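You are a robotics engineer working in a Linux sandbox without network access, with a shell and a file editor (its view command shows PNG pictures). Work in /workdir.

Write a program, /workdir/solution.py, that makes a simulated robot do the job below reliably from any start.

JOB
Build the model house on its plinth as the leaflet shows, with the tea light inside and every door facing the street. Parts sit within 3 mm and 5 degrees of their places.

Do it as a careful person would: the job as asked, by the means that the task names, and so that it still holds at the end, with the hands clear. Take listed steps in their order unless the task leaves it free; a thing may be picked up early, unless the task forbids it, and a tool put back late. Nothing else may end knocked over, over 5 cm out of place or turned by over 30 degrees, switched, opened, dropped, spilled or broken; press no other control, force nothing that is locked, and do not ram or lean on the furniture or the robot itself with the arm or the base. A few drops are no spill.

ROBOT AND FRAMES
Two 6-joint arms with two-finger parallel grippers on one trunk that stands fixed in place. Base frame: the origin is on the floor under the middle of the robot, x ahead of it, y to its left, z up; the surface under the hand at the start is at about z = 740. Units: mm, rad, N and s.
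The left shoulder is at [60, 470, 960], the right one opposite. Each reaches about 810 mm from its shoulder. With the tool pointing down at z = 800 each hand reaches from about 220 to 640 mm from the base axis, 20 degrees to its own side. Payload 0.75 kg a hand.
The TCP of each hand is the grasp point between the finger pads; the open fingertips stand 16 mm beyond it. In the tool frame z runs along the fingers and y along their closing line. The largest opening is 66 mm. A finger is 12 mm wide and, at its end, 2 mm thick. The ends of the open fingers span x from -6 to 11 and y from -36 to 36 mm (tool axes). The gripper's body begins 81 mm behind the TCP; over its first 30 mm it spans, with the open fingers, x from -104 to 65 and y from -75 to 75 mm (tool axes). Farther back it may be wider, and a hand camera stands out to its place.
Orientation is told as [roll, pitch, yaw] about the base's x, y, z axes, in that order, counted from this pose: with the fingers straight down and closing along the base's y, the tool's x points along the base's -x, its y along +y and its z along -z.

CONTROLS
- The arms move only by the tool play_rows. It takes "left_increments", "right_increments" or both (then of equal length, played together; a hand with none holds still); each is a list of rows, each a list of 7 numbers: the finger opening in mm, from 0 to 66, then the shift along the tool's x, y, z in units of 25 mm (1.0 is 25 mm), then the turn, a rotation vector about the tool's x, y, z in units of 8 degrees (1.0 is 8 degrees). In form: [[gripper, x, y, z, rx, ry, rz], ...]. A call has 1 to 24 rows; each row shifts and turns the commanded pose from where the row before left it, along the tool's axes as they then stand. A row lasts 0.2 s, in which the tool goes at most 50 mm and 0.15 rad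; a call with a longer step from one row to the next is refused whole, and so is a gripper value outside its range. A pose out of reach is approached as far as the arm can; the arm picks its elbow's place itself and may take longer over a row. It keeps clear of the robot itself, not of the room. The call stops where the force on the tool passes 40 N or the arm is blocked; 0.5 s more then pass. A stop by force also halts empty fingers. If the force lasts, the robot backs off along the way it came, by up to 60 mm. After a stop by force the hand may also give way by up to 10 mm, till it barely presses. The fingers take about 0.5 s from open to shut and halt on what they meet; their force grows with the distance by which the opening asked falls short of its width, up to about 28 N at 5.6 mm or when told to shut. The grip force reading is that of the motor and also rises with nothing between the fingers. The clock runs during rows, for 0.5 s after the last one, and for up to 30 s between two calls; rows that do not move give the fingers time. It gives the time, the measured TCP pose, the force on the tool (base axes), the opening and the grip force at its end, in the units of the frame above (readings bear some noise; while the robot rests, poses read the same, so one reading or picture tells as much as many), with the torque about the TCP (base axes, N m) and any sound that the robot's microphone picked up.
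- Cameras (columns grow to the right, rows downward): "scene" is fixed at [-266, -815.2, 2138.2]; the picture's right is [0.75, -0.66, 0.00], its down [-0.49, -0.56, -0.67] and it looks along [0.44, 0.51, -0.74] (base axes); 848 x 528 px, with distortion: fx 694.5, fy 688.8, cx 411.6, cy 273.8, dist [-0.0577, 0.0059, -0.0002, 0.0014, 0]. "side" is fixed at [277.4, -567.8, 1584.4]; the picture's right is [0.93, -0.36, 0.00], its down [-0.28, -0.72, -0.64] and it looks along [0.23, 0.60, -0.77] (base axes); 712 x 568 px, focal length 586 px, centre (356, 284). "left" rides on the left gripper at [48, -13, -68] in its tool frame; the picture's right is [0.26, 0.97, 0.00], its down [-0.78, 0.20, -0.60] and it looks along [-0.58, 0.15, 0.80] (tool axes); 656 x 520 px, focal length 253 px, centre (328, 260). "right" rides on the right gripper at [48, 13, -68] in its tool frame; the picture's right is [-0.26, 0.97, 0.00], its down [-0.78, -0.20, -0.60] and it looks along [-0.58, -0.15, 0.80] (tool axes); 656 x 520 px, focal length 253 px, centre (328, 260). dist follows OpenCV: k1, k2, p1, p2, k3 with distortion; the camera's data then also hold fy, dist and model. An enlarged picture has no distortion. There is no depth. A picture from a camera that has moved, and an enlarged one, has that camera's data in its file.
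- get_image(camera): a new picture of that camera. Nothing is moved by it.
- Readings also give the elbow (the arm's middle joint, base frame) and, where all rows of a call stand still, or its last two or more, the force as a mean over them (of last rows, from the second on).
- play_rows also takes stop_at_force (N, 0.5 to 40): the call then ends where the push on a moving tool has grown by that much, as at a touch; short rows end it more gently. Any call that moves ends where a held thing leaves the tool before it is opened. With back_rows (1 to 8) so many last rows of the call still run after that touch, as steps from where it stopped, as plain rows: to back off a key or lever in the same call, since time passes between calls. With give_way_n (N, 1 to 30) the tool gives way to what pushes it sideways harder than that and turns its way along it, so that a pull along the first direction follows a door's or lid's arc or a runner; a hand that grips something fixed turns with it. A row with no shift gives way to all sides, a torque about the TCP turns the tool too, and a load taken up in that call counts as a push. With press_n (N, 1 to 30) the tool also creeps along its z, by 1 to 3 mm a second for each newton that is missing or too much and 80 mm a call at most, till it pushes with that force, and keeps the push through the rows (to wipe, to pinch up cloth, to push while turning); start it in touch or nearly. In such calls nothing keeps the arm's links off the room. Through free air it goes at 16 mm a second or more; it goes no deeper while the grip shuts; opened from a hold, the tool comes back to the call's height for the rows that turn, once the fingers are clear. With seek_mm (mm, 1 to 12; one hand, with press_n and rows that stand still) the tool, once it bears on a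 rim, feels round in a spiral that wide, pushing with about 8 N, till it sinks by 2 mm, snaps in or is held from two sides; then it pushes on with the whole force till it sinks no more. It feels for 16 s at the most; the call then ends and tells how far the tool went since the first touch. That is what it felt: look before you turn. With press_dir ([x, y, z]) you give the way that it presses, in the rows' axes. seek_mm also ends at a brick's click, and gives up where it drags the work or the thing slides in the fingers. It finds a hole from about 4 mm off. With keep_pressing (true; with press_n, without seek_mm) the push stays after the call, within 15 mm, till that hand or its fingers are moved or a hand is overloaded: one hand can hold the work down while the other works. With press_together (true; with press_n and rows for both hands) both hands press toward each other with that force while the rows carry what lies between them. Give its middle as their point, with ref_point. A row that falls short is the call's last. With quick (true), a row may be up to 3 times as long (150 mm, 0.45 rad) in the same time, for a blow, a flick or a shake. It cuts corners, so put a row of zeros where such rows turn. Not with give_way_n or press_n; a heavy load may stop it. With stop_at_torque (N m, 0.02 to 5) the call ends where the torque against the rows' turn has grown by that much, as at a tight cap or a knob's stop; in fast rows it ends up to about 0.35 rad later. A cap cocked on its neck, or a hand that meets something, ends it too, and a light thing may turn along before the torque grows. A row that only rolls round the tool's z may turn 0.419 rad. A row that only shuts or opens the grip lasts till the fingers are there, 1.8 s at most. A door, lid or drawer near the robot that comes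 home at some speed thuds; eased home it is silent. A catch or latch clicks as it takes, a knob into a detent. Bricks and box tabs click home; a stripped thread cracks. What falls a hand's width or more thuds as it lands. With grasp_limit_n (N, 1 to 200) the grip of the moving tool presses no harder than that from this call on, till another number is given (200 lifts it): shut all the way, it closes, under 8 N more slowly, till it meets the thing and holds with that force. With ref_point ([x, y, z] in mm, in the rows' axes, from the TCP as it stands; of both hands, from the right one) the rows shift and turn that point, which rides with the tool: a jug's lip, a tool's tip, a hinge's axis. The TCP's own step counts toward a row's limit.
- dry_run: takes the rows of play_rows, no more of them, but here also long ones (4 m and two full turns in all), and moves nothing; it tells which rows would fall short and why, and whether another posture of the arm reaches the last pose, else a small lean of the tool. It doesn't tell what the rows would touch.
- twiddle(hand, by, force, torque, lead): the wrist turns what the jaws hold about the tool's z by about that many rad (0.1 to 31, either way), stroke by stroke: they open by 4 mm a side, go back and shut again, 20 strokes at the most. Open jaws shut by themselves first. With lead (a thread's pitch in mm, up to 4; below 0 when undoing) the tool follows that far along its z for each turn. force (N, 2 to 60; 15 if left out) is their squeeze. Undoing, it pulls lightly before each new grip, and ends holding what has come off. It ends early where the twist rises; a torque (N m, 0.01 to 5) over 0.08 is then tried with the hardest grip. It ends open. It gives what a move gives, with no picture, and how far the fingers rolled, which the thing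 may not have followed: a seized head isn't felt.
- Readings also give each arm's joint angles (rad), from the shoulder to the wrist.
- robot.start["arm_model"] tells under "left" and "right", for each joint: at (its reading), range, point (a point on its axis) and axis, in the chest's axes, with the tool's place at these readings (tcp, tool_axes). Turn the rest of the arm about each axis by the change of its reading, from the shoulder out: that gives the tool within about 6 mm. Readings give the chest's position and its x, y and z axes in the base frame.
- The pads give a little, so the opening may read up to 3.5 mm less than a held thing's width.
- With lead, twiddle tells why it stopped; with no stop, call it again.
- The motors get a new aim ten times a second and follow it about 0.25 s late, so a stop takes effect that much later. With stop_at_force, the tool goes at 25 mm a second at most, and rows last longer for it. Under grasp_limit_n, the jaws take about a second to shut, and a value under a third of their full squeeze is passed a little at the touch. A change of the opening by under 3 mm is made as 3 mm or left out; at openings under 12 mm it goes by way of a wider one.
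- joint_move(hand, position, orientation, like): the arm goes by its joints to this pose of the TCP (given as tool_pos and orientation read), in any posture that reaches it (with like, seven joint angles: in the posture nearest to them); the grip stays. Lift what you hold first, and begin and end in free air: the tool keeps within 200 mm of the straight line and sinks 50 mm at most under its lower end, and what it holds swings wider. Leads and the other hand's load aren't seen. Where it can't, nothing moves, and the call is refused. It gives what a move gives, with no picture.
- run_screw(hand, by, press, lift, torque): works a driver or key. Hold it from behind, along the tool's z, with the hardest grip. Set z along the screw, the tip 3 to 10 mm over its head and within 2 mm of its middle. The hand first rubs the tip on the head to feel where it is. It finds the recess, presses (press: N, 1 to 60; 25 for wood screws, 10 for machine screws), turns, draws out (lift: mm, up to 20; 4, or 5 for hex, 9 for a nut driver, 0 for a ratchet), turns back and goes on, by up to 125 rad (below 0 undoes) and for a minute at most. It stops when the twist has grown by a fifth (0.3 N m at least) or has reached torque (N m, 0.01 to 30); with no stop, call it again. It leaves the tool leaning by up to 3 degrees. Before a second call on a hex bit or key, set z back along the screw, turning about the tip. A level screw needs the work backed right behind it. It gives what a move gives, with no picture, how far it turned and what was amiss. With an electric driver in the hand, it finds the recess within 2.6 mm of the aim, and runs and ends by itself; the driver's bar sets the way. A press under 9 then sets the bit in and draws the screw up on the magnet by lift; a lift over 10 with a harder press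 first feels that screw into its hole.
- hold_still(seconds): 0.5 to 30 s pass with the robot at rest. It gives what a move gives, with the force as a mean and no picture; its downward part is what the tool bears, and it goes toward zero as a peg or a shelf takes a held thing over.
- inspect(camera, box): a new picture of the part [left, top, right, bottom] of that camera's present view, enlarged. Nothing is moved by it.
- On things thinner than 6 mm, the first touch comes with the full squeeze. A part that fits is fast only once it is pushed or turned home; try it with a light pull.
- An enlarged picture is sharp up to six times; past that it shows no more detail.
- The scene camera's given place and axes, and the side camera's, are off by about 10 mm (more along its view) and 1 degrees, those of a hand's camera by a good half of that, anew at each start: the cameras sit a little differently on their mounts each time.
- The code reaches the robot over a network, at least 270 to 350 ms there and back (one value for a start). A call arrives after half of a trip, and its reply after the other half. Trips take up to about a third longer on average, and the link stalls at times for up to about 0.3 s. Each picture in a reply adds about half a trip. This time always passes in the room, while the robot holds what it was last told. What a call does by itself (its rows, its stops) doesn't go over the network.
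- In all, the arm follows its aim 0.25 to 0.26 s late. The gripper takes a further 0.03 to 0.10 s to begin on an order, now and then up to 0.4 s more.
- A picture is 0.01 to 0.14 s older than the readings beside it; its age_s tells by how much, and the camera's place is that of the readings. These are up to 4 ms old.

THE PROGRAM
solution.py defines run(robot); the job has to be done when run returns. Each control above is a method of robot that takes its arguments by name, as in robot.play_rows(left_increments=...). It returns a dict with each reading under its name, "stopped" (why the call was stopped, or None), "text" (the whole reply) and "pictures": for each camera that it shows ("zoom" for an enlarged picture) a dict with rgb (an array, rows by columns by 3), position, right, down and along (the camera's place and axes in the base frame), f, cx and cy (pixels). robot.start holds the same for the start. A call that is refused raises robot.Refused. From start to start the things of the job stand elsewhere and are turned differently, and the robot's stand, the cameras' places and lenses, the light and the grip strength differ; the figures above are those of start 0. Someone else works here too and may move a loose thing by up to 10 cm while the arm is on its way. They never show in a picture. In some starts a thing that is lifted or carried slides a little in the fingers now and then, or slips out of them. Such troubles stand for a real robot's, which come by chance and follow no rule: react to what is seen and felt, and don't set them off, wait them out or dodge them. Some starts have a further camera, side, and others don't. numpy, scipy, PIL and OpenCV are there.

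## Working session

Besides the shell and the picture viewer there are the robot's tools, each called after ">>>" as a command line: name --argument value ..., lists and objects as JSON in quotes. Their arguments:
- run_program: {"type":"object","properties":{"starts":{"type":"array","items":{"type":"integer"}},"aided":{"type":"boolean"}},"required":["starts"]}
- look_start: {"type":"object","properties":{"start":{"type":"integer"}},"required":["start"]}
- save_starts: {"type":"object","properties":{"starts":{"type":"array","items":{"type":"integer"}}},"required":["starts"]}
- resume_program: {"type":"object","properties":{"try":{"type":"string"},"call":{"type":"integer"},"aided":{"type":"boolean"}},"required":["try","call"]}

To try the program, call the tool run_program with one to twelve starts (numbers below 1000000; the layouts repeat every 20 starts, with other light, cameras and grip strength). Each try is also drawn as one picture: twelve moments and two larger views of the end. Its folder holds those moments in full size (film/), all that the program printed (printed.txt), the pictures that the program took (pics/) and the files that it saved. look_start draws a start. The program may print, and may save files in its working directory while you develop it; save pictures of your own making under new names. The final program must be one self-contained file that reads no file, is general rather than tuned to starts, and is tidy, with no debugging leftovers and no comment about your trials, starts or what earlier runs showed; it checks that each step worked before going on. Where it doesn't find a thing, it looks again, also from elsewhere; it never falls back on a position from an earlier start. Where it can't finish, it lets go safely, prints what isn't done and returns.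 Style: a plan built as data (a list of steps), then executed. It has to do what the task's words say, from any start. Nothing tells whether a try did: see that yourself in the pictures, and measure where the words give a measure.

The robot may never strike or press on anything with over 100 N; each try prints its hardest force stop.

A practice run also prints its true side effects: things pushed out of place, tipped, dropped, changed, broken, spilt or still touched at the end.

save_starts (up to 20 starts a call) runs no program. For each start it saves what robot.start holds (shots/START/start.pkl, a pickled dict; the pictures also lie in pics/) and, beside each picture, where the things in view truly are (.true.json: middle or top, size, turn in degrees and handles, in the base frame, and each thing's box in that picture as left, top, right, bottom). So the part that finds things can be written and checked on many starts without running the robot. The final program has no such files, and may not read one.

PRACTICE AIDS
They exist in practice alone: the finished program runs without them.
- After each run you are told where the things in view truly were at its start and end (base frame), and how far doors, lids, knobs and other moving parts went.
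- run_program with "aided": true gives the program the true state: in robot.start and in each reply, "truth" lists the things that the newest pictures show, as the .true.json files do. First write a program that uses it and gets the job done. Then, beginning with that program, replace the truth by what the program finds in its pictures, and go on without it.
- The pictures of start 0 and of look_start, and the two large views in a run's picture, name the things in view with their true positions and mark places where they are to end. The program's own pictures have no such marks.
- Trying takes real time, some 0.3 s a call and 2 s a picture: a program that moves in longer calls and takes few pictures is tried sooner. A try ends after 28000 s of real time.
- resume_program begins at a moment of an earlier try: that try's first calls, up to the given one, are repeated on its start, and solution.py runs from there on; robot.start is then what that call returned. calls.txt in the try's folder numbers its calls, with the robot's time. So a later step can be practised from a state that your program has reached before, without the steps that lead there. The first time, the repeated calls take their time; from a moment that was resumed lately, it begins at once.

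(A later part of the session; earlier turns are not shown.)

```bash
cd /workdir && cat src/a_base.py src/a_colour.py src/b_mesh.py src/c_fit.py
```

```text
"""Builds the model house on its plinth, guided by the two hand cameras."""

import itertools
from collections import namedtuple
from functools import cache, cached_property, partial

import cv2
import numpy as np
from scipy.spatial import ConvexHull
from scipy.spatial.transform import Rotation

# ----------------------------------------------------------------------------------------------
# Rigid motions, as 4 x 4 matrices. Lengths are in mm.
# ----------------------------------------------------------------------------------------------

DEG = np.pi / 180
X, Y, Z = np.eye(3)
RANDOM = np.random.default_rng(0)


def shift(x=0.0, y=0.0, z=0.0):
    pose = np.eye(4)
    pose[:3, 3] = x, y, z
    return pose


def turn(axis, angle):
    """The turn about axis 0, 1 or 2."""
    i, j = (axis + 1) % 3, (axis + 2) % 3
    pose = np.eye(4)
    pose[i, i] = pose[j, j] = np.cos(angle)
    pose[j, i] = np.sin(angle)
    pose[i, j] = -pose[j, i]
    return pose


def frame(position, axes):
    pose = shift(*position)
    pose[:3, :3] = axes
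    return pose


def inv(pose):
    return frame(-pose[:3, :3].T @ pose[:3, 3], pose[:3, :3].T)


def apply(pose, points):
    return np.asarray(points, float) @ pose[:3, :3].T + pose[:3, 3]


def nudged(pose, step):
    """The pose shifted by step[:3] and turned about its own origin by step[3:], in base axes."""
    turned = cv2.Rodrigues(np.array(step[3:], float))[0] @ pose[:3, :3]
    return frame(pose[:3, 3] + step[:3], turned)


def gap(pose, other):
    """The step that nudges the other pose onto this one."""
    spin = Rotation.from_matrix(pose[:3, :3] @ other[:3, :3].T).as_rotvec()
    return np.concatenate([pose[:3, 3] - other[:3, 3], spin])


def apart(pose, other):
    """Distance and angle between two poses."""
    step = gap(pose, other)
    return np.linalg.norm(step[:3]), np.linalg.norm(step[3:])


def heading(pose):
    return np.arctan2(pose[1, 0] - pose[0, 1], pose[0, 0] + pose[1, 1])


def unit(vectors):
    return vectors / np.maximum(np.linalg.norm(vectors, axis=-1, keepdims=True), 1e-9)


def spread(mm, degrees):
    """Standard deviations of a pose; each argument is one number or three."""
    return np.concatenate([np.broadcast_to(mm, 3), np.broadcast_to(degrees, 3) * DEG])
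# ----------------------------------------------------------------------------------------------
# Colours. A tint is log(red / green), log(blue / green) and log brightness, counted from the paving's.
# ----------------------------------------------------------------------------------------------

# Each material's tint, the drift of its hue with brightness, its scatter, and its share of the background.
PALETTE = {
    "table": ((-0.20, -0.06, -0.30), (0.01, 0.06), (0.02, 0.02, 0.20), 0.35),
    "wood": ((0.13, -0.30, -0.25), (-0.07, 0.20), (0.02, 0.05, 0.28), 0.30),
    "white": ((0.02, -0.03, -0.20), (-0.05, 0.15), (0.03, 0.04, 0.40), 0.02),
    "paving": ((0.00, 0.00, -0.05), (-0.01, 0.07), (0.01, 0.02, 0.15), 0.01),
    "grey": ((-0.01, 0.03, -0.50), (0.03, -0.02), (0.02, 0.05, 0.30), 0.01),
    "dark": ((-0.10, -0.08, -1.35), (0.03, 0.06), (0.09, 0.08, 0.40), 0.01),
    "brown": ((0.01, -0.19, -1.56), (-0.02, 0.09), (0.15, 0.10, 0.30), 0.01),
    "steel": ((0.01, -0.10, -0.49), (-0.05, 0.15), (0.08, 0.10, 0.45), 0.00),
    "yellow": ((0.21, -1.16, -0.83), (-0.11, 0.26), (0.04, 0.22, 0.40), 0.00),
    "teal": ((-0.75, -0.05, -1.06), (0.12, 0.08), (0.18, 0.10, 0.50), 0.00),
    "pink": ((0.50, 0.06, -0.66), (-0.20, 0.05), (0.07, 0.07, 0.45), 0.00),
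    "cream": ((0.10, -0.40, -0.33), (0.02, 0.17), (0.05, 0.09, 0.30), 0.00),
    "green": ((-0.33, -0.44, -1.36), (0.27, 0.14), (0.20, 0.15, 0.35), 0.00),
    "leaf": ((-0.45, -0.75, -1.10), (0.30, 0.40), (0.27, 0.20, 0.30), 0.00),
    "clay": ((0.58, -0.40, -1.05), (-0.22, 0.22), (0.09, 0.07, 0.35), 0.00),
    "red": ((0.80, -0.31, -0.75), (-0.25, 0.14), (0.07, 0.06, 0.30), 0.00),
    "blue": ((-0.30, 0.45, -1.06), (-0.07, 0.08), (0.13, 0.16, 0.35), 0.00),
    "flame": ((0.24, -0.71, -0.37), (-0.24, 0.85), (0.05, 0.22, 0.25), 0.00),
}
MATERIALS = list(PALETTE)
USUAL_PAVING, CAMERA_SCATTER = np.array([0.01, -0.10, 5.17]), np.array([0.025, 0.03, 0.13])
TINT_LOW, TINT_STEP, TINT_COUNT = np.array([-1.7, -2.3, -3.3]), np.array([0.04, 0.05, 0.17]), (80, 68, 24)
UNSEEN = int(np.prod(TINT_COUNT))


def tints(rgb):
    red, green, blue = np.moveaxis(np.log(rgb.astype(np.float32) + 6), -1, 0)
    return np.stack([red - green, blue - green, (red + green + blue) / 3], -1)


def tint_codes(values):
    cells = np.rint((values - TINT_LOW) / TINT_STEP).astype(int)
    return np.ravel_multi_index(np.moveaxis(cells, -1, 0), TINT_COUNT, mode="clip")


def evidence_table():
    """By material and tint code: how strongly that tint speaks for the material and against the background."""
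    values = TINT_LOW + TINT_STEP * np.indices(TINT_COUNT).reshape(3, -1).T
    densities, background = [], 0.04
    for tint, drift, scatter, share in PALETTE.values():
        off, scatter = values - tint, np.hypot(scatter, CAMERA_SCATTER)
        off[:, :2] -= off[:, 2:] * drift
        densities.append(0.074 / scatter.prod() * (1 + ((off / scatter) ** 2).sum(1) / 5) ** -4)
        background = background + share * densities[-1]
    evidence = np.clip(np.log(np.array(densities) / background), -2.5, 2.5)
    return np.pad(evidence, ((0, 0), (0, 1))).astype(np.float32)


EVIDENCE = evidence_table()
# ----------------------------------------------------------------------------------------------
# Shapes: coloured faces, with sample points on their edges and on the faces themselves
# ----------------------------------------------------------------------------------------------

CREASE, ROUND, LINE = range(3)


def all_around(count):
    heights, angles = np.linspace(-1, 1, 2 * count + 1)[1::2], np.arange(count) * 2.399963
    return np.column_stack([np.sqrt(1 - heights ** 2) * [np.cos(angles), np.sin(angles)][i] for i in (0, 1)]
                           + [heights])


DIRECTIONS = all_around(160)


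def oblong(x0, x1, y0, y1, z):
    return np.array([[x0, y0, z], [x1, y0, z], [x1, y1, z], [x0, y1, z]], float)


def centred(depth, width, z):
    return oblong(-depth / 2, depth / 2, -width / 2, width / 2, z)


def circle(radius, z, corners=20):
    angles = np.arange(corners) * 2 * np.pi / corners
    return np.column_stack([radius * np.cos(angles), radius * np.sin(angles), np.full(corners, z)])


class Shape:
    def __init__(self, spacing=2.5):
        self.spacing = spacing
        self.polygons, self.strokes = [], []

    def face(self, corners, material, outlined=True):
        """A convex polygon, anticlockwise as seen from outside."""
        self.polygons.append((np.array(corners, float), MATERIALS.index(material), outlined))
        return self

    def loft(self, rings, materials, top=None, bottom=None, outlined=True):
        """The skin over a row of rings, with one material for each band or for all."""
        if isinstance(materials, str):
            materials = [materials] * len(rings)
        for low, high, material in zip(rings, rings[1:], materials):
            for i in range(len(low)):
                self.face([low[i - 1], low[i], high[i], high[i - 1]], material, outlined)
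        if top:
            self.face(rings[-1], top, outlined)
        if bottom:
            self.face(rings[0][::-1], bottom, outlined)
        return self

    def print_on_end(self, x, y0, y1, z0, z1, material):
        """A printed patch on the end wall at x."""
        corners = np.array([[x, y0, z0], [x, y1, z0], [x, y1, z1], [x, y0, z1]])
        return self.face(corners[::-1] if x < 0 else corners, material)

    def stroke(self, start, end):
        """A thin dark line on a level face."""
        self.strokes.append(np.array([start, end], float))

    def finish(self):
        normals = [unit(np.cross(p, np.roll(p, -1, 0)).sum(0)) for p, _, _ in self.polygons]
        quads = [(p[[0, i, i + 1, min(i + 2, len(p) - 1)]], normal, material)
                 for (p, material, _), normal in zip(self.polygons, normals)
                 for i in range(1, len(p) - 1, 2)]
        self.quads, self.normals, self.materials = (np.array(column) for column in zip(*quads))
        corners = self.quads.reshape(-1, 3)
        self.corners = corners[ConvexHull(corners).vertices]
        self.low, self.high = corners.min(0), corners.max(0)
        self.middle = (self.low + self.high) / 2
        self.radius = np.linalg.norm(corners - self.middle, axis=1).max()
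        self.sample_edges(normals)
        self.sample_faces()
        return self

    def sample_edges(self, normals):
        owners = {}
        for (corners, material, outlined), normal in zip(self.polygons, normals):
            for a, b in zip(corners, np.roll(corners, -1, 0)) if outlined else ():
                owners[tuple(a.round(2)), tuple(b.round(2))] = a, b, normal, material
        edges = [(a, b, Z, Z, LINE) for a, b in self.strokes]
        done = set()
        for (key_a, key_b), (a, b, normal, material) in owners.items():
            if (key_b, key_a) in done:
                continue
            done.add((key_a, key_b))
            other_normal, other = owners.get((key_b, key_a), (a, b, normal, None))[2:]
            smooth = other == material and normal @ other_normal > 0.78
            if not smooth or normal @ other_normal < 0.9999:
                edges.append((a, b, normal, other_normal, ROUND if smooth else CREASE))
        samples = []
        for a, b, *rest in edges:
            count = int(np.linalg.norm(b - a) / self.spacing + 0.637)
            samples += [(a + (b - a) * (i + 0.5) / count, unit(b - a), *rest) for i in range(count)]
        self.points, self.tangents, self.left_normals, self.right_normals, self.kinds = map(np.array, zip(*samples))

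    def sample_faces(self, count=3000):
        """Spots on the faces, in such an order that any number of the first are evenly spread."""
        triangles = np.concatenate([self.quads[:, :3], self.quads[:, [0, 2, 3]]])
        sides = triangles[:, 1:] - triangles[:, :1]
        areas = np.linalg.norm(np.cross(sides[:, 0], sides[:, 1]), axis=1) / 2
        draws = (np.arange(count)[:, None] + 0.5) * [0.6180340, 0.4142136, 0.7320508] % 1
        chosen, weights = np.searchsorted(np.cumsum(areas), draws[:, 0] * areas.sum()), draws[:, 1:]
        weights = np.where(weights.sum(1, keepdims=True) > 1, 1 - weights, weights)
        self.spots = triangles[chosen, 0] + np.einsum("nk,nkd->nd", weights, sides[chosen])
        self.spot_normals = self.normals[chosen % len(self.quads)]
        self.spot_materials = self.materials[chosen % len(self.quads)]
        self.area = areas.sum()

    @cached_property
    def foreign(self):
        """The tint codes that plainly belong to some other thing."""
        return EVIDENCE.max(0) > np.maximum(EVIDENCE[np.unique(self.materials)].max(0) + 2, 1.5)

    @cached_property
    def exposure(self):
        """For each direction, the spots that show from there."""
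        return np.array([~self.hides(self.middle + 300 * direction, self.spots) for direction in DIRECTIONS])

    def hides(self, eye, points, slack=0.05):
        """Which of the points the shape hides from the eye; all in the shape's own frame."""
        rays = points - eye
        reach = np.linalg.norm(rays, axis=1)
        along = np.clip(rays @ (self.middle - eye) / reach ** 2, 0, 1)
        near = np.linalg.norm(eye + rays * along[:, None] - self.middle, axis=1) < self.radius
        hidden = np.zeros(len(points), bool)
        heights = np.einsum("fd,fd->f", eye - self.quads[:, 0], self.normals)
        facing = heights > 0
        if near.any() and facing.any():
            quads = self.quads[facing] - eye
            walls = unit(np.cross(quads, np.roll(quads, -1, 1)))
            rays = rays[near]
            behind = rays @ self.normals[facing].T + heights[facing] < -slack
            for k in range(4):
                behind &= rays @ walls[:, k].T < 1e-6
            hidden[near] = behind.any(1)
        return hidden
# ----------------------------------------------------------------------------------------------
# Fitting shapes to pictures
# ----------------------------------------------------------------------------------------------

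class Body:
    """Something with a pose, and with a belief about that pose (None: it is taken as known)."""

    def __init__(self, shape, pose, doubt=None):
        self.shape, self.pose = shape, pose
        self.believe(doubt)

    def believe(self, doubt, about=None):
        """The doubt holds in the frame about; by default in base axes at the body's origin."""
        self.expected, self.doubt = self.pose, doubt
        if doubt is not None:
            about = shift(*self.pose[:3, 3]) if about is None else about
            axes, levers = about[:3, :3].T, np.cross(np.eye(3), (about - self.pose)[:3, 3]).T
            scaled = np.block([[axes, axes @ levers], [0 * axes, axes]]) / doubt[:, None]
            self.weight = scaled.T @ scaled
        return self


class View(Body):
    """A picture; its pose is the camera's."""

    def __init__(self, picture, pose, doubt=None, screens=(), paving=USUAL_PAVING):
        super().__init__(None, pose, doubt)
        self.rgb, self.f = picture["rgb"], picture["f"]
        self.centre = np.array([picture["cx"], picture["cy"]]) - 0.5
        self.size = np.array(self.rgb.shape[1::-1])
        self.screens, self.paving = screens, paving
        self.layers = {}

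    def project(self, points):
        local = (points - self.pose[:3, 3]) @ self.pose[:3, :3]
        depth = np.maximum(local[..., 2], 1e-3)
        return local[..., :2] * (self.f / depth)[..., None] + self.centre, depth

    def contains(self, pixels, border=2):
        return ((pixels > border) & (pixels < self.size - 1 - border)).all(-1)

    def tones(self, blur):
        """The picture on a scale that gives shaded edges their due."""
        if blur not in self.layers:
            tones = np.log(self.rgb.astype(np.float32) + 25)
            self.layers[blur] = cv2.GaussianBlur(tones, (0, 0), blur)
        return self.layers[blur]

    @cached_property
    def codes(self):
        return tint_codes(tints(cv2.GaussianBlur(self.rgb, (0, 0), 0.6)) - self.paving)

    def blockers(self, bodies):
        """The bodies and the hand's own fingers, as shapes with poses."""
        fingers = [(shape, self.pose @ seat) for shape, seat in self.screens]
        return [(body.shape, body.pose) for body in bodies] + fingers

    def codes_beside(self, bodies):
        """The tint codes, blank along the border and where the bodies or the fingers account for them."""
        codes = np.pad(self.codes[1:-1, 1:-1], 1, constant_values=UNSEEN)
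        for shape, pose in self.blockers(bodies):
            pixels, depth = self.project(apply(pose, np.concatenate([shape.corners, shape.points])))
            if (depth > 5).sum() > 2:
                hull = cv2.convexHull(np.rint(pixels[depth > 5]).astype(np.int32))
                covered = cv2.fillConvexPoly(np.zeros(codes.shape, np.uint8), hull, 1) > 0
                codes[covered & ~shape.foreign[codes]] = UNSEEN
        return codes

    def sees(self, points, bodies):
        """Which points are in the picture, and behind neither a body nor the hand's own fingers."""
        seen = self.contains(self.project(points)[0])
        for shape, pose in self.blockers(bodies):
            local = inv(pose)
            seen[seen] = ~shape.hides(apply(local, self.pose[:3, 3]), apply(local, points[seen]))
        return seen


def lookup(image, pixels):
    pixels = pixels.astype(np.float32)
    return cv2.remap(image, pixels[..., 0], pixels[..., 1], cv2.INTER_LINEAR, borderMode=cv2.BORDER_REPLICATE)


class Outline:
    """The edge samples of one body that one view shows, and the image edges near them."""

    def __init__(self, view, body, bodies):
        self.view, self.body = view, body
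        shape = body.shape
        to_eye = unit(apply(inv(body.pose), view.pose[:3, 3]) - shape.points)
        left = np.einsum("nd,nd->n", to_eye, shape.left_normals)
        right = np.einsum("nd,nd->n", to_eye, shape.right_normals)
        shown = np.where(shape.kinds == ROUND, left * right < 0, np.maximum(left, right) > 0.1)
        shown &= np.abs(np.einsum("nd,nd->n", to_eye, shape.tangents)) < 0.96
        shown[shown] = view.sees(apply(body.pose, shape.points[shown]), bodies)
        self.index = np.flatnonzero(shown)

    def place(self):
        self.points = apply(self.body.pose, self.body.shape.points[self.index])
        pixels, self.depth = self.view.project(self.points)
        return pixels

    def search(self, reach):
        """Rates every place within reach (mm) across each edge sample as an image edge."""
        view, shape = self.view, self.body.shape
        self.anchors = self.place()
        ahead = self.points + 0.1 * shape.tangents[self.index] @ self.body.pose[:3, :3].T
        along = unit(view.project(ahead)[0] - self.anchors)
        self.across = np.column_stack([-along[:, 1], along[:, 0]])
        self.scale = view.f / self.depth
        span = max(reach * np.median(self.scale), 3.0)
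        stride = 1 if span < 24 else 2 if span < 60 else 3
        steps = np.arange(-int(span / stride) - 3, int(span / stride) + 4) * stride
        line = self.anchors[:, None] + steps[:, None] * self.across[:, None]
        tones = view.tones(0.6 * stride)
        profile = sum(lookup(tones, line + k * stride * along[:, None]) for k in (-2, -1, 0, 1, 2)) / 5
        step = np.linalg.norm(profile[:, 3:-1] - profile[:, 1:-3], axis=2)
        ridge = (profile[:, 4:] + profile[:, :-4] - 2 * profile[:, 2:-2]).mean(2) * 1.5
        strength = np.where((shape.kinds[self.index] == LINE)[:, None], np.maximum(ridge, 0), step)
        before, peak, after = strength[:, :-2], strength[:, 1:-1], strength[:, 2:]
        bend = np.maximum(2 * peak - before - after, 1e-6)
        self.offsets = steps[3:-3] + stride * np.clip(0.5 * (after - before) / bend, -0.5, 0.5)
        self.merits = np.where((peak >= before) & (peak > after), peak ** 2 / (peak ** 2 + 0.08 ** 2), 0)
        self.merits *= view.contains(line[:, 3:-3], 1)

    def pull(self, width):
        """For each sample, the likely offset (px) of its image edge, and how sure the match is."""
        moved = np.einsum("nd,nd->n", self.place() - self.anchors, self.across)
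        offsets = self.offsets - moved[:, None]
        self.widths = np.hypot(width * self.scale, 0.5)
        weights = self.merits * np.exp(-0.5 * (offsets / self.widths[:, None]) ** 2)
        total = weights.sum(1)
        return (weights * offsets).sum(1) / (total + 1e-9), total / (total + 0.15)

    def slopes(self):
        """How far (px) each sample moves across its edge for a shift of it in the base frame."""
        view = self.view
        slant = (view.project(self.points)[0] - view.centre) / view.f
        local = np.column_stack([self.across, -np.einsum("nd,nd->n", self.across, slant)])
        return local * (view.f / self.depth)[:, None] @ view.pose[:3, :3].T


def fit(views, bodies, others=(), reach=3.0, finest=0.15):
    """Moves the doubtful bodies and views till the bodies' edges lie on image edges.

    The others only hide things. Gives the outlines, and leaves an error estimate on what moved.
    """
    free = [item for item in (*views, *bodies) if item.doubt is not None]
    slots = {id(item): slice(6 * i, 6 * i + 6) for i, item in enumerate(free)}
    widths = np.geomspace(reach, finest, max(2, int(np.log(reach / finest) / 0.45) + 2))
    outlines = []
    for level, width in enumerate(widths):
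        if level % 2 == 0:
            outlines = [Outline(view, body, (*bodies, *others)) for view in views for body in bodies]
            outlines = [outline for outline in outlines if len(outline.index) > 3]
            for outline in outlines:
                outline.search(2.5 * width + 0.5)
        for _ in range(4):
            hessian, gradient = np.zeros((6 * len(free),) * 2), np.zeros(6 * len(free))
            for item in free:
                slot = slots[id(item)]
                hessian[slot, slot] += item.weight
                gradient[slot] += item.weight @ gap(item.expected, item.pose)
            for outline in outlines:
                offsets, sureness = outline.pull(width)
                slopes = outline.slopes()
                jacobian = np.zeros((len(offsets), len(gradient)))
                for item, sign in (outline.body, 1), (outline.view, -1):
                    if item.doubt is not None:
                        levers = np.cross(outline.points - item.pose[:3, 3], slopes)
                        jacobian[:, slots[id(item)]] = sign * np.hstack([slopes, levers])
                weighted = jacobian.T * (0.25 * sureness / outline.widths ** 2)
                hessian += weighted @ jacobian
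                gradient += weighted @ offsets
            covariance = np.linalg.inv(hessian)
            step = covariance @ gradient
            for item in free:
                item.pose = nudged(item.pose, 1.3 * step[slots[id(item)]])
    for item in free:
        item.covariance = covariance[slots[id(item)], slots[id(item)]]
    for outline in outlines:
        outline.support = outline.pull(finest)[1]
    return outlines
```

```bash
cd /workdir && cat src/d_kin.py src/e_parts.py
```

```text
# ----------------------------------------------------------------------------------------------
# The arm's geometry, as read and as it truly is
# ----------------------------------------------------------------------------------------------

UPPER_ARM, ELBOW_SET, FOREARM, HAND, SIDE_ROOM = 300.0, 60.0, 300.0, 199.75, 100.0
FINGERS_DOWN = np.diag([-1.0, 1.0, -1.0])
LEAST = np.array([-2.0, -1.2, 0.72, -2.4, 0.25, -2.95])
MOST = np.array([2.0, 1.215, 2.8, 2.4, 2.1, 2.95])
FAULT_SPREAD = np.concatenate([[0.03, 0.03, 0.03, 0.05, 0.04, 0.04], spread((50, 50, 6), (0.5, 0.5, 10)),
                               spread(5, 0.7)])


def forward(joints):
    """The tool's pose from the shoulder."""
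    q1, q2, q3, q4, q5, q6 = joints
    elbow = turn(2, q1) @ turn(1, q2) @ shift(ELBOW_SET, 0, UPPER_ARM)
    wrist = elbow @ turn(1, q3) @ shift(z=FOREARM) @ turn(2, q4)
    return wrist @ turn(1, q5) @ turn(2, q6) @ shift(z=HAND)


def backward(poses):
    """The joint angles, elbow up, for one or many poses from the shoulder."""
    axes = poses[..., :3, :3]
    x, y, z = np.moveaxis(poses[..., :3, 3] - HAND * axes[..., 2], -1, 0)
    upper = np.hypot(UPPER_ARM, ELBOW_SET)
    bend = np.arccos(np.clip((x * x + y * y + z * z - upper ** 2 - FOREARM ** 2) / (2 * upper * FOREARM), -1, 1))
    slope = np.arctan2(np.hypot(x, y), z) - np.arctan2(FOREARM * np.sin(bend), upper + FOREARM * np.cos(bend))
    q1, lean = np.arctan2(y, x), np.arctan2(ELBOW_SET, UPPER_ARM)
    outward = np.cos(q1)[..., None] * axes[..., 0, :] + np.sin(q1)[..., None] * axes[..., 1, :]
    across = np.cos(q1)[..., None] * axes[..., 1, :] - np.sin(q1)[..., None] * axes[..., 0, :]
    cosine, sine = np.cos(slope + bend)[..., None], np.sin(slope + bend)[..., None]
    below, along = cosine * outward - sine * axes[..., 2, :], sine * outward + cosine * axes[..., 2, :]
    return np.stack([q1, slope - lean, bend + lean, np.arctan2(across[..., 2], below[..., 2]),
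                     np.arccos(np.clip(along[..., 2], -1, 1)), np.arctan2(along[..., 1], -along[..., 0])], -1)


def least_joints(joints):
    """The lower limits. Facing sideways, the upper arm may hardly lean back, as the walls are near."""
    least = np.broadcast_to(LEAST, np.shape(joints)).copy()
    least[..., 1] = -np.arcsin(SIDE_ROOM / np.maximum(UPPER_ARM * np.abs(np.sin(joints[..., 0])), 1.07 * SIDE_ROOM))
    return least


def workable(joints, margin=0.0):
    return ((joints > least_joints(joints) + margin) & (joints < MOST - margin)).all(-1)


def tool_reading(reply, hand):
    axes = Rotation.from_euler("xyz", reply[hand + "_orientation"]).as_matrix() @ FINGERS_DOWN
    return frame(reply[hand + "_tool_pos"], axes)


def camera_reading(picture):
    left, _, right = np.linalg.svd(np.column_stack([picture["right"], picture["down"], picture["along"]]))
    return frame(picture["position"], left @ right)


class Linkage:
    """Relates an arm's readings to where its camera and fingers truly are.

    The faults (joint zeros, the shoulder's seat, the camera's mount) are learnt from sightings of the plinth.
    """

    def __init__(self, start, hand):
        self.shoulder = shift(*np.add(start["chest position"], start["arm_model"][hand]["point"][1]))
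        self.mount = inv(tool_reading(start, hand)) @ camera_reading(start["pictures"][hand])
        self.sightings = []
        self.adopt(np.zeros(18))

    def adopt(self, faults):
        self.faults = faults
        self.true_shoulder = nudged(self.shoulder, faults[6:12])
        self.true_mount = nudged(self.mount, faults[12:])

    def joints_read(self, pose):
        return backward(inv(self.shoulder) @ pose)

    def tool(self, joints):
        return self.true_shoulder @ forward(joints + self.faults[:6])

    def camera(self, joints):
        return self.tool(joints) @ self.true_mount

    def joints_for(self, tools):
        """The readings at which the tool truly has these poses."""
        return backward(inv(self.true_shoulder) @ tools) - self.faults[:6]

    def sensitivity(self, joints):
        """How the camera's pose depends on the faults."""
        faults, here, columns = self.faults, self.camera(joints), []
        for step in np.diag(FAULT_SPREAD * 1e-3):
            self.adopt(faults + step)
            columns.append(gap(self.camera(joints), here))
        self.adopt(faults)
        return np.column_stack(columns) / (FAULT_SPREAD * 1e-3)

    def learn(self, joints, camera, covariance):
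        """Takes in that the camera was seen to have this pose at these readings."""
        weight = np.linalg.inv(covariance + np.diag(spread(0.25, 0.04) ** 2))
        self.sightings.append((joints, camera, weight))
        for _ in range(3):
            hessian, gradient = np.diag(FAULT_SPREAD ** -2), -self.faults / FAULT_SPREAD ** 2
            for joints, camera, weight in self.sightings:
                miss, slopes = gap(camera, self.camera(joints)), self.sensitivity(joints)
                trust = 1 / (1 + miss @ weight @ miss / 25) if len(self.sightings) > 4 else 1
                hessian += trust * slopes.T @ weight @ slopes
                gradient += trust * slopes.T @ weight @ miss
            self.adopt(self.faults + np.linalg.solve(hessian, gradient))
# ----------------------------------------------------------------------------------------------
# The kit. A part's frame has x toward the back of the house, y to the left, and z up from its base.
# ----------------------------------------------------------------------------------------------

Pinch = namedtuple("Pinch", "point axis width cost")


def block(x0, x1, y0, y1, z0, z1, rounding=0.0):
    """A solid box whose upright edges may be rounded."""
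    return [(x0 + x1) / 2, (y0 + y1) / 2, (z0 + z1) / 2, (x1 - x0) / 2, (y1 - y0) / 2, (z1 - z0) / 2, rounding]


def slab(depth, width, z0, z1, x=0.0, y=0.0):
    return block(x - depth / 2, x + depth / 2, y - width / 2, y + width / 2, z0, z1)


def rod(radius, z0, z1):
    return block(-radius, radius, -radius, radius, z0, z1, radius)


def rim(depth, width, wall, z0, z1):
    return ([slab(wall, width, z0, z1, x=side * (depth - wall) / 2) for side in (-1, 1)]
            + [slab(depth, wall, z0, z1, y=side * (width - wall) / 2) for side in (-1, 1)])


class Kind:
    """A sort of thing: its look, the room it takes, where it can be pinched and how it can lie.

    turns is its symmetry about z; ups are its own directions that can point up when it is at rest.
    """

    def __init__(self, shape, solids, pinches=(), turns=1, ups=(Z,), looks_round=False):
        self.shape, self.solids = shape.finish(), np.array(solids, float)
        self.pinches, self.turns, self.ups, self.looks_round = pinches, turns, ups, looks_round
        self.low = (self.solids[:, :3] - self.solids[:, 3:6]).min(0)
        self.high = (self.solids[:, :3] + self.solids[:, 3:6]).max(0)
        self.vividness = EVIDENCE.max(1)[self.shape.spot_materials].mean()


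def spigot(shape, depth, z0, z1, x=0.0):
    """A chamfered wooden tongue from z0 to z1, which may point up or down."""
    knee = z1 - 1.5 * np.sign(z1 - z0)
    rings = [ring + [x, 0, 0] for ring in (centred(depth, 42.2, z0), centred(depth, 42.2, knee),
                                           centred(depth - 2.9, 39.3, z1))]
    return shape.loft(rings, "wood", top="wood") if z1 > z0 else shape.loft(rings[::-1], "wood", bottom="wood")


def footed(depth, width, height):
    """The rings of a box with a chamfered foot."""
    return [centred(depth - 2.7, width - 2.7, 0), centred(depth, width, 1.35), centred(depth, width, height)]


def plinth_kind():
    shape = Shape(4.0).loft([centred(150, 130, -PLINTH_HEIGHT), centred(150, 130, 0)], "brown", outlined=False)
    shape.face(oblong(-75, -63, -65, 65, 0), "grey").face(oblong(-63, 75, -65, 65, 0), "paving")
    for i in range(9):
        shape.stroke([-63, 13 * i - 52, 0], [75, 13 * i - 52, 0])
        shape.stroke([15 * i - 60, -65, 0], [15 * i - 60, 65, 0])
    shape.face(centred(8.3, 8.3, 0.06) + LAMP_HOLE, "dark")
    shape.loft([centred(36.2, 42.2, 0) + HOUSE_SITE, centred(36.2, 42.2, 4.8) + HOUSE_SITE], "wood", top="wood")
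    shape.face(circle(15.6, 4.86, 24) + HOUSE_SITE, "paving")
    pads = HOUSE_SITE[0] - 27.1, HOUSE_SITE[0] + 27.1
    for x in pads:
        spigot(shape, 18, 0, 8, x)
    return Kind(shape, [slab(150, 130, -PLINTH_HEIGHT, 0), slab(72.2, 42.2, 0, 4.8, HOUSE_SITE[0]),
                        *(slab(18, 42.2, 0, 8, x) for x in pads)])


def surround_kind():
    """The bounds of the work area around the plinth: leaflet and shelf behind it, other things beside it."""
    shape = Shape(40.0).loft([oblong(190, 400, -600, 600, -PLINTH_HEIGHT), oblong(330, 400, -600, 600, 300)], "white")
    solids = [block(188 + 25 * i, 450, -600, 600, -PLINTH_HEIGHT, 30 + 60 * i) for i in range(7)]
    solids.append(block(170, 450, -600, 600, 400, 600))
    return Kind(shape, solids + [slab(400, 200, -PLINTH_HEIGHT, 75, 50, y) for y in (-545, 545)])


def room_kind(depth, width, z0, z1):
    """Room to be kept out of."""
    return Kind(Shape(200.0).loft([centred(depth, width, z) for z in (z0, z1)], "dark"), [slab(depth, width, z0, z1)])


def board_kind():
    return Kind(Shape(8.0).loft([centred(210, 260, 0), centred(210, 260, BOARD_HEIGHT)], "wood", top="wood"),
                [slab(210, 260, 0, BOARD_HEIGHT)], turns=2)


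def storey_kind(colour, prints):
    shape = Shape().loft([centred(80, 50, 0), centred(80, 50, 46), centred(73, 43, 46), centred(73, 43, 0),
                          centred(80, 50, 0)], colour)
    for y0, y1, z0, z1, material in prints:
        shape.print_on_end(-40.1, y0, y1, z0, z1, material)
    shape.print_on_end(40.1, -5.2, 5.2, 24.8, 35, "cream")
    pinches = [Pinch((x, 0, z), Y, 50, abs(x) / 12 + abs(z - 28) / 20) for x in (-24, -12, 0, 12, 24) for z in (14, 30)]
    pinches += [Pinch((x, y, z), X, 3.5, 7) for x in (-38.25, 38.25) for y in (-12, 0, 12) for z in (7, 39)]
    pinches += [Pinch((x, y, z), Y, 3.5, 6 + abs(x) / 12) for x in (-20, 0, 20) for y in (-23.25, 23.25)
                for z in (9, 37)]
    pinches += [Pinch((x, 0, 23), Z, 46, 4) for x in (-37, 37)]
    pinches += [Pinch((0, y, 23), Z, 46, 2) for y in (-22, 22)]
    return Kind(shape, rim(80, 50, 3.5, 0, 46), pinches, ups=(Z, -Z, Y, -Y, X, -X))


def floor_kind():
    shape = Shape().loft([oblong(-66, 42, -27, 27, z) for z in (6, 11)], "white", top="white", bottom="white")
    spigot(spigot(shape, 72.2, 11, 19), 72.2, 6, 0)
    rails = (-65.8, -63.9, -26.8, 26.8), (-63.9, -41.5, -26.8, -24.9), (-63.9, -41.5, 24.9, 26.8)
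    for rail in rails:
        shape.loft([oblong(*rail, 20.7), oblong(*rail, 22.5)], "dark", top="dark")
    bars = [(-64.85, y) for y in np.linspace(-25.85, 25.85, 11)]
    for x, y in bars + [(x, y) for x in np.linspace(-59.3, -42.5, 4) for y in (-25.85, 25.85)]:
        shape.loft([centred(1.7, 1.7, z) + [x, y, 0] for z in (11, 20.7)], "dark", outlined=False)
    pinches = [Pinch((x, 0, 10), Y, 54, abs(x + 6) / 12) for x in (-30, -18, -6, 6, 18, 30)]
    pinches += [Pinch((-64.85, y, 19), X, 2, 25) for y in (-12, 0, 12)]
    solids = [block(-66, 42, -27, 27, 6, 11), slab(72.2, 42.2, 0, 19), *(block(*rail, 11, 22.5) for rail in rails)]
    return Kind(shape, solids, pinches, ups=(Z, -Z))


def roof_kind():
    shape = Shape().loft([centred(84, 54, z) for z in (6, 11, 19)], ["white", "grey"], bottom="white")
    spigot(shape, 72.2, 6, 0)
    for x in -BAY, BAY:
        bay = [centred(37.5, 48, z) + [x, 0, 0] for z in (19, 11)]
        shape.loft([centred(42, 54, 19) + [np.sign(x) * 21, 0, 0], *bay], "grey", top="white")
    pinches = [Pinch((x, 0, 11.5), Y, 54, abs(x) / 12) for x in (-24, -12, 0, 12, 24)]
    pinches += [Pinch((x, 0, 17.5), X, 3, 8) for x in (-40.5, 0, 40.5)]
    solids = [slab(72.2, 42.2, 0, 6), slab(84, 54, 6, 11), slab(3, 54, 11, 19), *rim(84, 54, 3, 11, 19)]
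    return Kind(shape, solids, pinches, turns=2, ups=(Z, -Z, X, Y))


def hut_kind():
    shape = Shape().loft(footed(36.8, 46.8, 29.8), "white", bottom="white")
    shape.loft([centred(39.2, 48.2, 29.8), centred(39.2, 48.2, 30.3), centred(2, 48.2, 42.8)], "red", "red", "red")
    shape.print_on_end(-18.5, -9.6, 9.6, 1.8, 26.5, "green").print_on_end(-18.6, -6.3, 6.3, 15.9, 23.6, "cream")
    pinches = [Pinch((x, 0, 21), Y, 47, abs(x) / 8) for x in (-8, 0, 8)]
    pinches += [Pinch((0, y, 21), X, 38, 2 + abs(y) / 8) for y in (-10, 0, 10)]
    solids = [slab(36.7, 46.8, 0, 30), slab(36.7, 46.8, 30, 34), slab(22, 46.8, 34, 39), slab(10, 46.8, 39, 43)]
    return Kind(shape, solids, pinches, ups=(Z, Y, -Y, X, -X))


def tank_kind():
    shape = Shape().loft(footed(36.5, 46.8, 14), "blue", top="blue", bottom="blue")
    drum = shift(z=26.1) @ turn(0, np.pi / 2)
    shape.loft([apply(drum, circle(r, z)) for r, z in ((3, -24), (14, -20), (14, 20), (3, 24))],
               "steel", top="steel", bottom="steel")
    shape.loft([circle(5, 39, 10), circle(5, 42.2, 10)], "blue", top="blue")
    pinches = [Pinch((x, 0, z), Y, 47, abs(x) / 8 + cost) for x in (-6, 0, 6) for z, cost in ((10, 0), (16, 1))]
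    pinches += [Pinch((0, y, 8), X, 37, 2 + abs(y) / 8) for y in (-10, 0, 10)]
    solids = [slab(36.7, 46.8, 0, 14), slab(28, 46.8, 14, 36), slab(18, 44, 36, 42)]
    return Kind(shape, solids, pinches, turns=2, ups=(Z, Y, X))


def trough_kind():
    shape = Shape().loft(footed(21.4, 46.4, 22), "clay", top="clay", bottom="clay")
    ring = np.sign(circle(1, 0, 16)) * np.abs(circle(1, 0, 16)) ** 0.6
    shape.loft([ring * [9.3 - inset, 21.7 - inset, 0] + [0, 0, z]
                for inset, z in ((0, 22), (0.2, 27.3), (2.2, 29.8), (5.7, 31.5))], "leaf", top="leaf")
    pinches = [Pinch((x, 0, z), Y, 46.4, abs(x) / 8 + cost) for x in (-3, 0, 3) for z, cost in ((12, 0), (20, 0.5))]
    pinches += [Pinch((0, y, 14), X, 21.4, 1 + abs(y) / 8) for y in (-10, 0, 10)]
    return Kind(shape, [slab(21.4, 46.4, 0, 22), slab(19, 44, 22, 31)], pinches, turns=2, ups=(Z, X, Y, -Z))


def around(z, width, cost):
    """Pinches from all sides on something round."""
    return [Pinch((0, 0, z), turn(2, angle)[:3, 1], width, cost) for angle in np.arange(12) * 15 * DEG]


def tea_light_kind():
    shape = Shape().loft([circle(15, 0.5, 24), circle(15, 19.8, 24)], "white", top="white", bottom="white")
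    shape.loft([circle(r, z, 10) for r, z in ((2, 19.8), (4.4, 25.2), (0.7, 36))], "flame", top="flame")
    return Kind(shape, [rod(15, 0, 19.8), rod(4.4, 19.8, 36)], around(13.5, 30, 0), 24, (Z, X), looks_round=True)


def lamp_kind():
    profile = ((7.8, 14), (7.8, 18), (5.7, 20), (5.4, 44.5), (3.4, 47.5), (3.1, 99.5), (5, 99.5), (8.5, 113.5),
               (10.4, 113.5), (1, 121))
    shape = Shape().loft([circle(r, z, 12) for r, z in profile], ["dark"] * 6 + ["cream", "dark", "dark"], "dark")
    shape.loft([centred(7.4, 7.4, 0), centred(7.4, 7.4, 14)], "dark", bottom="dark")
    solids = [rod(4, 0, 14), rod(7.8, 14, 19), rod(5.5, 19, 46), rod(3.3, 46, 100), rod(10, 100, 121)]
    return Kind(shape, solids, around(36, 11, 0) + around(62, 6.6, 2), 4, (Z, X), looks_round=True)


def holder_kind():
    return Kind(Shape().loft([centred(27.5, 27.5, 0), centred(27.5, 27.5, HOLDER_HEIGHT)], "wood", top="wood"),
                [slab(27.5, 27.5, 0, HOLDER_HEIGHT)], turns=4)


TABLE_HEIGHT, PLINTH_HEIGHT, BOARD_HEIGHT, HOLDER_HEIGHT = 740.0, 26.0, 8.0, 15.5
HOUSE_SITE, LAMP_HOLE, BAY = np.array([22.2, 0, 0]), np.array([-50.0, -48, 0]), 20.25
SHOP_FRONT = (-22.1, 22.1, 33.8, 42.5, "red"), (-20.2, 20.2, 20.7, 33.8, "grey"), (-20.2, 20.2, 0, 20.7, "cream")
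FLAT_FRONT = ((-19.2, 19.2, 36.8, 39.9, "white"), (-17.6, -8.1, 0, 36.7, "green"), (-8.1, 8.1, 0, 36.7, "cream"),
              (8.1, 17.6, 0, 36.7, "green"))
KINDS = {
    "plinth": plinth_kind(), "board": board_kind(), "holder": holder_kind(), "surround": surround_kind(),
    "unexplored": room_kind(400, 1000, 0, 135), "clutter": room_kind(480, 1000, 0, 55),
    "stand": room_kind(290, 1300, -250, -120),
    "shop storey": storey_kind("yellow", SHOP_FRONT), "teal storey": storey_kind("teal", FLAT_FRONT),
    "pink storey": storey_kind("pink", FLAT_FRONT), "tea light": tea_light_kind(), "floor": floor_kind(),
    "trough": trough_kind(), "roof": roof_kind(), "hut": hut_kind(), "tank": tank_kind(), "lamp": lamp_kind(),
}


class Thing(Body):
    def __init__(self, name, pose):
        self.name, self.kind = name, KINDS[name]
        self.examined, self.confirmed, self.failed_grasps = False, False, []
        self.colour = self.edges = self.merit = 0.0
        super().__init__(self.kind.shape, pose)

    @property
    def middle(self):
        return apply(self.pose, self.shape.middle)

    @property
    def corners(self):
        return apply(self.pose, self.shape.corners)

    @property
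    def quality(self):
        """How well it matches the pictures that it was found in, from about 0 to 1."""
        return 0.3 * self.colour + 0.7 * self.edges

    @property
    def rating(self):
        """By this, poses of one thing in the same pictures are compared."""
        return self.merit * self.edges ** 3
```

```bash
cd /workdir && cat src/e_search.py src/f_room.py
```

```text
# ----------------------------------------------------------------------------------------------
# Finding a thing in pictures: a search by colour, then a fit to the edges
# ----------------------------------------------------------------------------------------------

CONVINCING, CRISP = 0.56, 0.72
QUARTER_TURNS = [frame(np.zeros(3), axes) for axes in Rotation.create_group("O").as_matrix()]


def grid(*axes):
    return np.array(list(itertools.product(*axes)), float)


def lying(kind, up):
    """The pose that rests a thing at height zero, its middle over the origin, with this direction of it up."""
    axis = np.cross(up, Z) if abs(up[2]) < 0.99 else X
    tipped = nudged(np.eye(4), [0, 0, 0, *unit(axis) * np.arccos(up[2])]) @ shift(*-kind.shape.middle)
    return shift(z=-apply(tipped, kind.shape.corners)[:, 2].min()) @ tipped


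def twins(kind):
    """The turns after which a thing is the same as before."""
    return [turn(2, 2 * np.pi * i / kind.turns) for i in range(kind.turns)]


def nearest_twin(kind, pose, other):
    """Of the poses that are the same for this kind, the one nearest to the other. A round thing takes any turn."""
    if kind.looks_round:
        return pose @ turn(2, heading(inv(pose) @ other))
    return min((pose @ twin for twin in twins(kind)), key=lambda twin: apart(twin, other)[1])


def displacement(kind, pose, other):
    """How far the farthest corner has to go from one pose to the other, symmetry allowed for."""
    moved = apply(nearest_twin(kind, pose, other), kind.shape.corners) - apply(other, kind.shape.corners)
    return np.linalg.norm(moved, axis=1).max()


def jostled(poses, middle, doubt, count):
    """For each pose, itself and random poses around it, turned about the thing's middle."""
    steps = RANDOM.normal(size=(len(poses), count, 6)) * doubt * RANDOM.uniform(0.2, 1.3, (len(poses), count, 1))
    steps[:, 0] = 0
    moved = np.repeat(poses[:, None], count, 1)
    turns = Rotation.from_rotvec(steps[..., 3:].reshape(-1, 3)).as_matrix().reshape(len(poses), count, 3, 3)
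    moved[..., :3, :3] = turns @ moved[..., :3, :3]
    moved[..., :3, 3] += steps[..., :3] + (poses[:, None, :3, :3] - moved[..., :3, :3]) @ middle
    return moved


class Search:
    """Looks for one kind of thing in some views. Known things may hide it; what the claimed ones cover is not it."""

    def __init__(self, name, views, known=(), claimed=()):
        self.name, self.kind, self.shape = name, KINDS[name], KINDS[name].shape
        self.views, self.known = views, known
        self.codes = [view.codes_beside(claimed) for view in views]

    def colour(self, poses, count, masks=None):
        """For each pose, the evidence summed over the area that shows, and that area (mm2 at 300 mm).

        Masks tell exactly which spots each view sees; without them that is estimated.
        """
        shape, sums = self.shape, np.zeros((2, len(poses)))
        spots, normals = shape.spots[:count].T.astype(np.float32), shape.spot_normals[:count].T.astype(np.float32)
        for (index, view), first in itertools.product(enumerate(self.views), range(0, len(poses), 2000)):
            local = (inv(view.pose) @ poses[first:first + 2000]).astype(np.float32)
            eyes = unit(-np.einsum("nji,nj->ni", local[:, :3, :3], local[:, :3, 3]) - shape.middle)
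            x, y, z = np.moveaxis(local[:, :3, :3] @ spots + local[:, :3, 3:], 1, 0)
            scale = np.float32(view.f) / np.maximum(z, 1)
            columns = np.clip(x * scale + float(view.centre[0] + 0.5), 0, view.size[0] - 1).astype(int)
            rows = np.clip(y * scale + float(view.centre[1] + 0.5), 0, view.size[1] - 1).astype(int)
            seen = self.codes[index][rows, columns]
            areas = np.maximum(eyes.astype(np.float32) @ normals, 0) * (seen != UNSEEN) * (scale * 300 / view.f) ** 2
            areas *= masks[index] if masks else shape.exposure[(eyes @ DIRECTIONS.T).argmax(1), :count]
            evidence = EVIDENCE[shape.spot_materials[:count], seen]
            sums[:, first:first + 2000] += (areas * evidence).sum(1), areas.sum(1)
        return sums * shape.area / count

    def share_alike(self, places, offsets, codes):
        """For each place, the share of the points around it that show one of the thing's own colours."""
        own = set(self.shape.spot_materials)
        alike = EVIDENCE[list(own - {MATERIALS.index("wood")} or own)].max(0) > 0.8
        pixels = [np.clip(view.project(places[:, None] + offsets)[0] + 0.5, 0, view.size - 1).astype(int)
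                  for view in self.views]
        return np.mean([alike[seen[at[..., 1], at[..., 0]]] for seen, at in zip(codes, pixels)], (0, 2))

    def distinct(self, poses, scores, count, spacing, crowd=6):
        """The best poses that differ by the spacing, with no more than a crowd in any one place."""
        poses, chosen = poses[np.argsort(-scores)], []
        middles = poses[:, :3] @ [*self.shape.middle, 1]
        corners = self.shape.corners[::len(self.shape.corners) // 16 + 1]
        placed = corners @ poses[:, :3, :3].transpose(0, 2, 1) + poses[:, None, :3, 3]
        free, neighbours = np.ones(len(poses), bool), np.zeros(len(poses))
        while free.any() and len(chosen) < count:
            index = free.argmax()
            chosen.append(poses[index])
            neighbours += np.linalg.norm(middles - middles[index], axis=1) < self.shape.radius
            free &= neighbours < crowd
            for twin in twins(self.kind):
                near = np.flatnonzero(free & (np.abs(middles - middles[index]).max(1) < spacing))
                free[near] = np.abs(placed[near] - apply(poses[index] @ twin, corners)).max((1, 2)) > spacing
        return np.array(chosen)

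    def shortlist(self, places, weights, stances):
        """The likeliest poses among these stances at these places."""
        poses, weights = np.tile(stances, (len(places), 1, 1)), np.repeat(weights, len(stances))
        poses[:, :3, 3] += np.repeat(places, len(stances), 0)
        kept = np.argsort(-weights * self.colour(poses, 64)[0])[:4000]
        scores = weights[kept] * self.colour(poses[kept], 300)[0]
        return self.distinct(poses[kept], scores, 20, 0.4 * self.shape.radius, 5)

    def at_rest(self, low, high, level):
        """The likeliest poses in which the thing rests between low and high, at level(places)."""
        pitch = np.clip(np.sort(self.shape.high - self.shape.low)[1] / 7, 4, 14)
        places = grid(np.arange(low[0], high[0], pitch), np.arange(low[1], high[1], pitch), [0.0])
        places[:, 2] = level(places)
        radius = self.shape.radius
        inner = np.concatenate([circle(size * radius, 15, 12) for size in (0.1, 0.25, 0.4, 0.55)])
        within = self.share_alike(places, inner, self.codes)
        places = places[(within > 0.2 * np.sort(within)[-20:][0]) | (np.arange(len(places)) == 0)]
        alone = (1 - self.share_alike(places, circle(1.25 * radius, 15), [view.codes for view in self.views])) ** 2
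        return self.shortlist(places, alone, [
            turn(2, yaw * DEG) @ lying(self.kind, up) for up in self.kind.ups
            for yaw in range(0, 360 // self.kind.turns if abs(up[2]) > 0.5 else 360, 20)])

    def anywhere(self, low, high):
        """The likeliest poses, of any height and tilt, in the box from low to high."""
        places = grid(*(np.arange(start, end, 7) for start, end in zip(low, high)))
        within = self.share_alike(places, 0.45 * self.shape.radius * all_around(30), self.codes)
        turns = QUARTER_TURNS + [frame(np.zeros(3), axes) for axes in Rotation.random(600, RANDOM).as_matrix()]
        return self.shortlist(places[np.argsort(-within)[:250]], np.ones(250), turns @ shift(*-self.shape.middle))

    def lowest(self, poses):
        return (poses[..., 2, :3] @ self.shape.corners.T).min(-1) + poses[..., 2, 3]

    def climb(self, poses, doubt, leeway, rounds):
        """Improves each pose by trial, while its lowest corner rises or sinks by the leeway at most."""
        start = self.lowest(poses)[:, None]
        for share in np.geomspace(1, 0.15, rounds):
            tried = jostled(poses, self.shape.middle, doubt * share, 36)
            rise = self.lowest(tried) - start
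            tried[..., 2, 3] += np.clip(rise, -leeway, leeway) - rise
            scores = self.colour(tried.reshape(-1, 4, 4), 450)[0].reshape(len(poses), -1)
            poses, scores = tried[np.arange(len(poses)), scores.argmax(1)], scores.max(1)
        return poses, scores

    def fitted(self, pose, doubt=spread(4, 6), reach=2.5, about=None):
        """The thing, fitted to the edges from this pose on and rated. Standing upright is a little likelier."""
        thing = Thing(self.name, pose).believe(doubt, about)
        outlines = fit(self.views, [thing], self.known, reach, finest=0.25)
        for view in self.views:
            view.pose = view.expected
        spots = apply(thing.pose, self.shape.spots[:1500])
        masks = [view.sees(spots, [thing, *self.known]) for view in self.views]
        evidence, shown = self.colour(thing.pose[None], len(spots), masks)[:, 0]
        support = np.concatenate([np.zeros(4), *(outline.support for outline in outlines)])
        thing.colour, thing.edges = evidence / max(shown, 200) / self.kind.vividness, support.mean()
        thing.merit = evidence + 6 * self.shape.spacing * (support - 0.45).sum() + 0.07 * shown * thing.pose[2, 2]
        return thing.believe(None)

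    def best(self, poses, doubt, leeway):
        """The best thing that comes of these rough poses, if any is at all like it."""
        poses = self.distinct(*self.climb(poses, doubt, leeway, 14), 7, 5, 2)
        evidence, shown = self.colour(poses, 900)
        things = [self.fitted(pose) for pose in poses[evidence > 0.35 * self.kind.vividness * shown]]
        thing = max(things, key=lambda thing: thing.rating, default=None)
        return self.right_way_round(thing) if thing and thing.quality > 0.45 else None

    def near(self, pose, doubt):
        """The thing at about this pose, else within the doubt of it, else None."""
        thing = self.fitted(pose, doubt / 3, 3.5)
        if thing.quality < CONVINCING + 0.12 or thing.edges < CRISP:
            poses = jostled(pose[None], self.shape.middle, doubt, 1500)[0]
            poses = self.distinct(poses, self.colour(poses, 300)[0], 8, 4, 8)
            poses = self.distinct(*self.climb(poses, doubt / 3, 20, 12), 4, 2, 4)
            thing = likeliest(thing, map(self.fitted, poses), 1.1)
        return thing if thing.quality > CONVINCING and thing.edges > CRISP - 0.1 else None

    def pinched(self, pose, pads):
        """Like near, for a thing between the pads: there it can hardly do more than slide and swivel."""
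        settle = partial(self.fitted, doubt=spread((3, 1, 3), (1, 6, 1)), reach=3.5, about=pads)
        thing = settle(pose)
        if thing.edges < CRISP + 0.04:
            slips = grid(range(-12, 13, 3), range(-12, 13, 3), range(-40, 41, 5))
            poses = pads @ [shift(x, 0, z) @ turn(1, angle * DEG) for x, z, angle in slips] @ inv(pads) @ pose
            thing = likeliest(thing, map(settle, self.distinct(poses, self.colour(poses, 300)[0], 6, 5, 6)), 1.15)
        return thing if thing.edges > CRISP - 0.04 and thing.colour > 0 else self.near(pose, spread(7, 18))

    def right_way_round(self, thing, loyalty=1.0):
        """The thing, or a better one among the poses that take up about the same room."""
        middle, size = shift(*self.shape.middle), self.shape.high - self.shape.low
        poses = [thing.pose @ middle @ quarter @ inv(middle) for quarter in QUARTER_TURNS
                 if np.abs(np.abs(quarter[:3, :3]) @ size / size - 1).max() < 0.3]
        poses = self.distinct(*self.climb(np.array(poses), spread(2.5, 4), 5, 7), 7, 4, 7)
        return likeliest(thing, map(self.fitted, poses), loyalty)


def likeliest(thing, rivals, loyalty):
    """The thing, unless one of its rivals is better by the factor loyalty."""
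    rival = max(rivals, key=lambda rival: rival.rating)
    return rival if rival.rating > loyalty * thing.rating else thing
# ----------------------------------------------------------------------------------------------
# The gripper's outline, and the room around it
# ----------------------------------------------------------------------------------------------

WIDEST = 66.0
EITHER_CAMERA = (48, 13, -68), (48, -13, -68)
PAD = np.array([3.3, 0.0, 13.0])
FINGER = (oblong(-19, 21, 7, 25, -72), oblong(-25.5, 27.5, 5.5, 24, -44), oblong(-16.5, 19, 4, 19.5, -23.3),
          oblong(-1.6, 8.2, 0, 1.7, 16.7))


def finger_shape(rings, margin=0.0):
    grown = [ring + margin * np.array([[-1, -1, 0], [1, -1, 0], [1, 1, 0], [-1, 1, 0]]) for ring in rings]
    grown[-1] = grown[-1] + margin * Z
    return Shape(2.0).loft(grown, "dark", top="dark").finish()


def finger_seats(opening):
    """Where the two fingers sit in the tool's frame; the second is mirrored."""
    return shift(y=opening / 2), shift(y=-opening / 2) @ np.diag([1.0, -1, 1, 1])


def skin(rings, spacing):
    """Points all over a row of rings."""
    def between(a, b):
        return np.linspace(a, b, int(np.linalg.norm(b - a, axis=-1).max() / spacing) + 2)
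    layers = np.concatenate([between(low, high) for low, high in zip(rings, rings[1:])])
    return np.concatenate([between(ring[i - 1], ring[i])[1:] for ring in layers for i in range(len(ring))])


FINGER_SCREEN = finger_shape(FINGER, 1.2)
FINGER_POINTS = np.concatenate([skin(FINGER[:3], 12), skin(FINGER[2:], 3.5)])
PALM_POINTS = np.concatenate([
    skin([oblong(-18, 24, -75, 75, z) for z in (-96, -71)], 14),
    skin([oblong(-38, 12, -20, 20, z) for z in (-130, -84)], 16),
    skin([oblong(-82, -50, -29, 29, -136), oblong(-106, -52, -29, 29, -115), oblong(-104, -96, -29, 29, -94)], 14),
    skin([circle(40, -235, 10), circle(40, -132, 10)], 22)])
CAMERA_POINTS = skin([oblong(-7, 7, -10, 10, -23), oblong(-11, 11, -11, 11, -12), oblong(-5, 5, -9, 9, -1)], 10)


def gripper_cloud(opening, cameras):
    """Points on the gripper in the tool's frame, and the extra room that each asks for."""
    points = np.concatenate([*(apply(seat, FINGER_POINTS) for seat in finger_seats(opening)), PALM_POINTS,
                             *(CAMERA_POINTS + camera + [7.5, 0, 2] for camera in cameras)])
    return points, np.interp(points[:, 2], [-140, -70, -20], [9, 5, 0])


def distance_to(solids, points):
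    beyond = np.abs(points[:, None] - solids[:, :3]) - solids[:, 3:6]
    flat = beyond[..., :2] + solids[:, 6:]
    side = np.hypot(*np.maximum(flat, 0).transpose(2, 0, 1)) + np.minimum(flat.max(-1), 0) - solids[:, 6]
    height = beyond[..., 2]
    return (np.hypot(np.maximum(side, 0), np.maximum(height, 0)) + np.minimum(np.maximum(side, height), 0)).min(1)


def clearance(cloud, tools, things, enough=25.0, table=True):
    """The least room between the cloud, at any of the tool poses, and the table or the things."""
    points = np.concatenate([apply(tool, cloud[0]) for tool in tools])
    extra = np.tile(cloud[1], len(tools))
    room = min(enough, (points[:, 2] - extra).min() - TABLE_HEIGHT) if table else enough
    for thing in things:
        local = apply(inv(thing.pose), points)
        near = np.maximum(thing.kind.low - local, local - thing.kind.high).max(1) - extra < room
        if near.any():
            room = min(room, (distance_to(thing.kind.solids, local[near]) - extra[near]).min())
    return room
```

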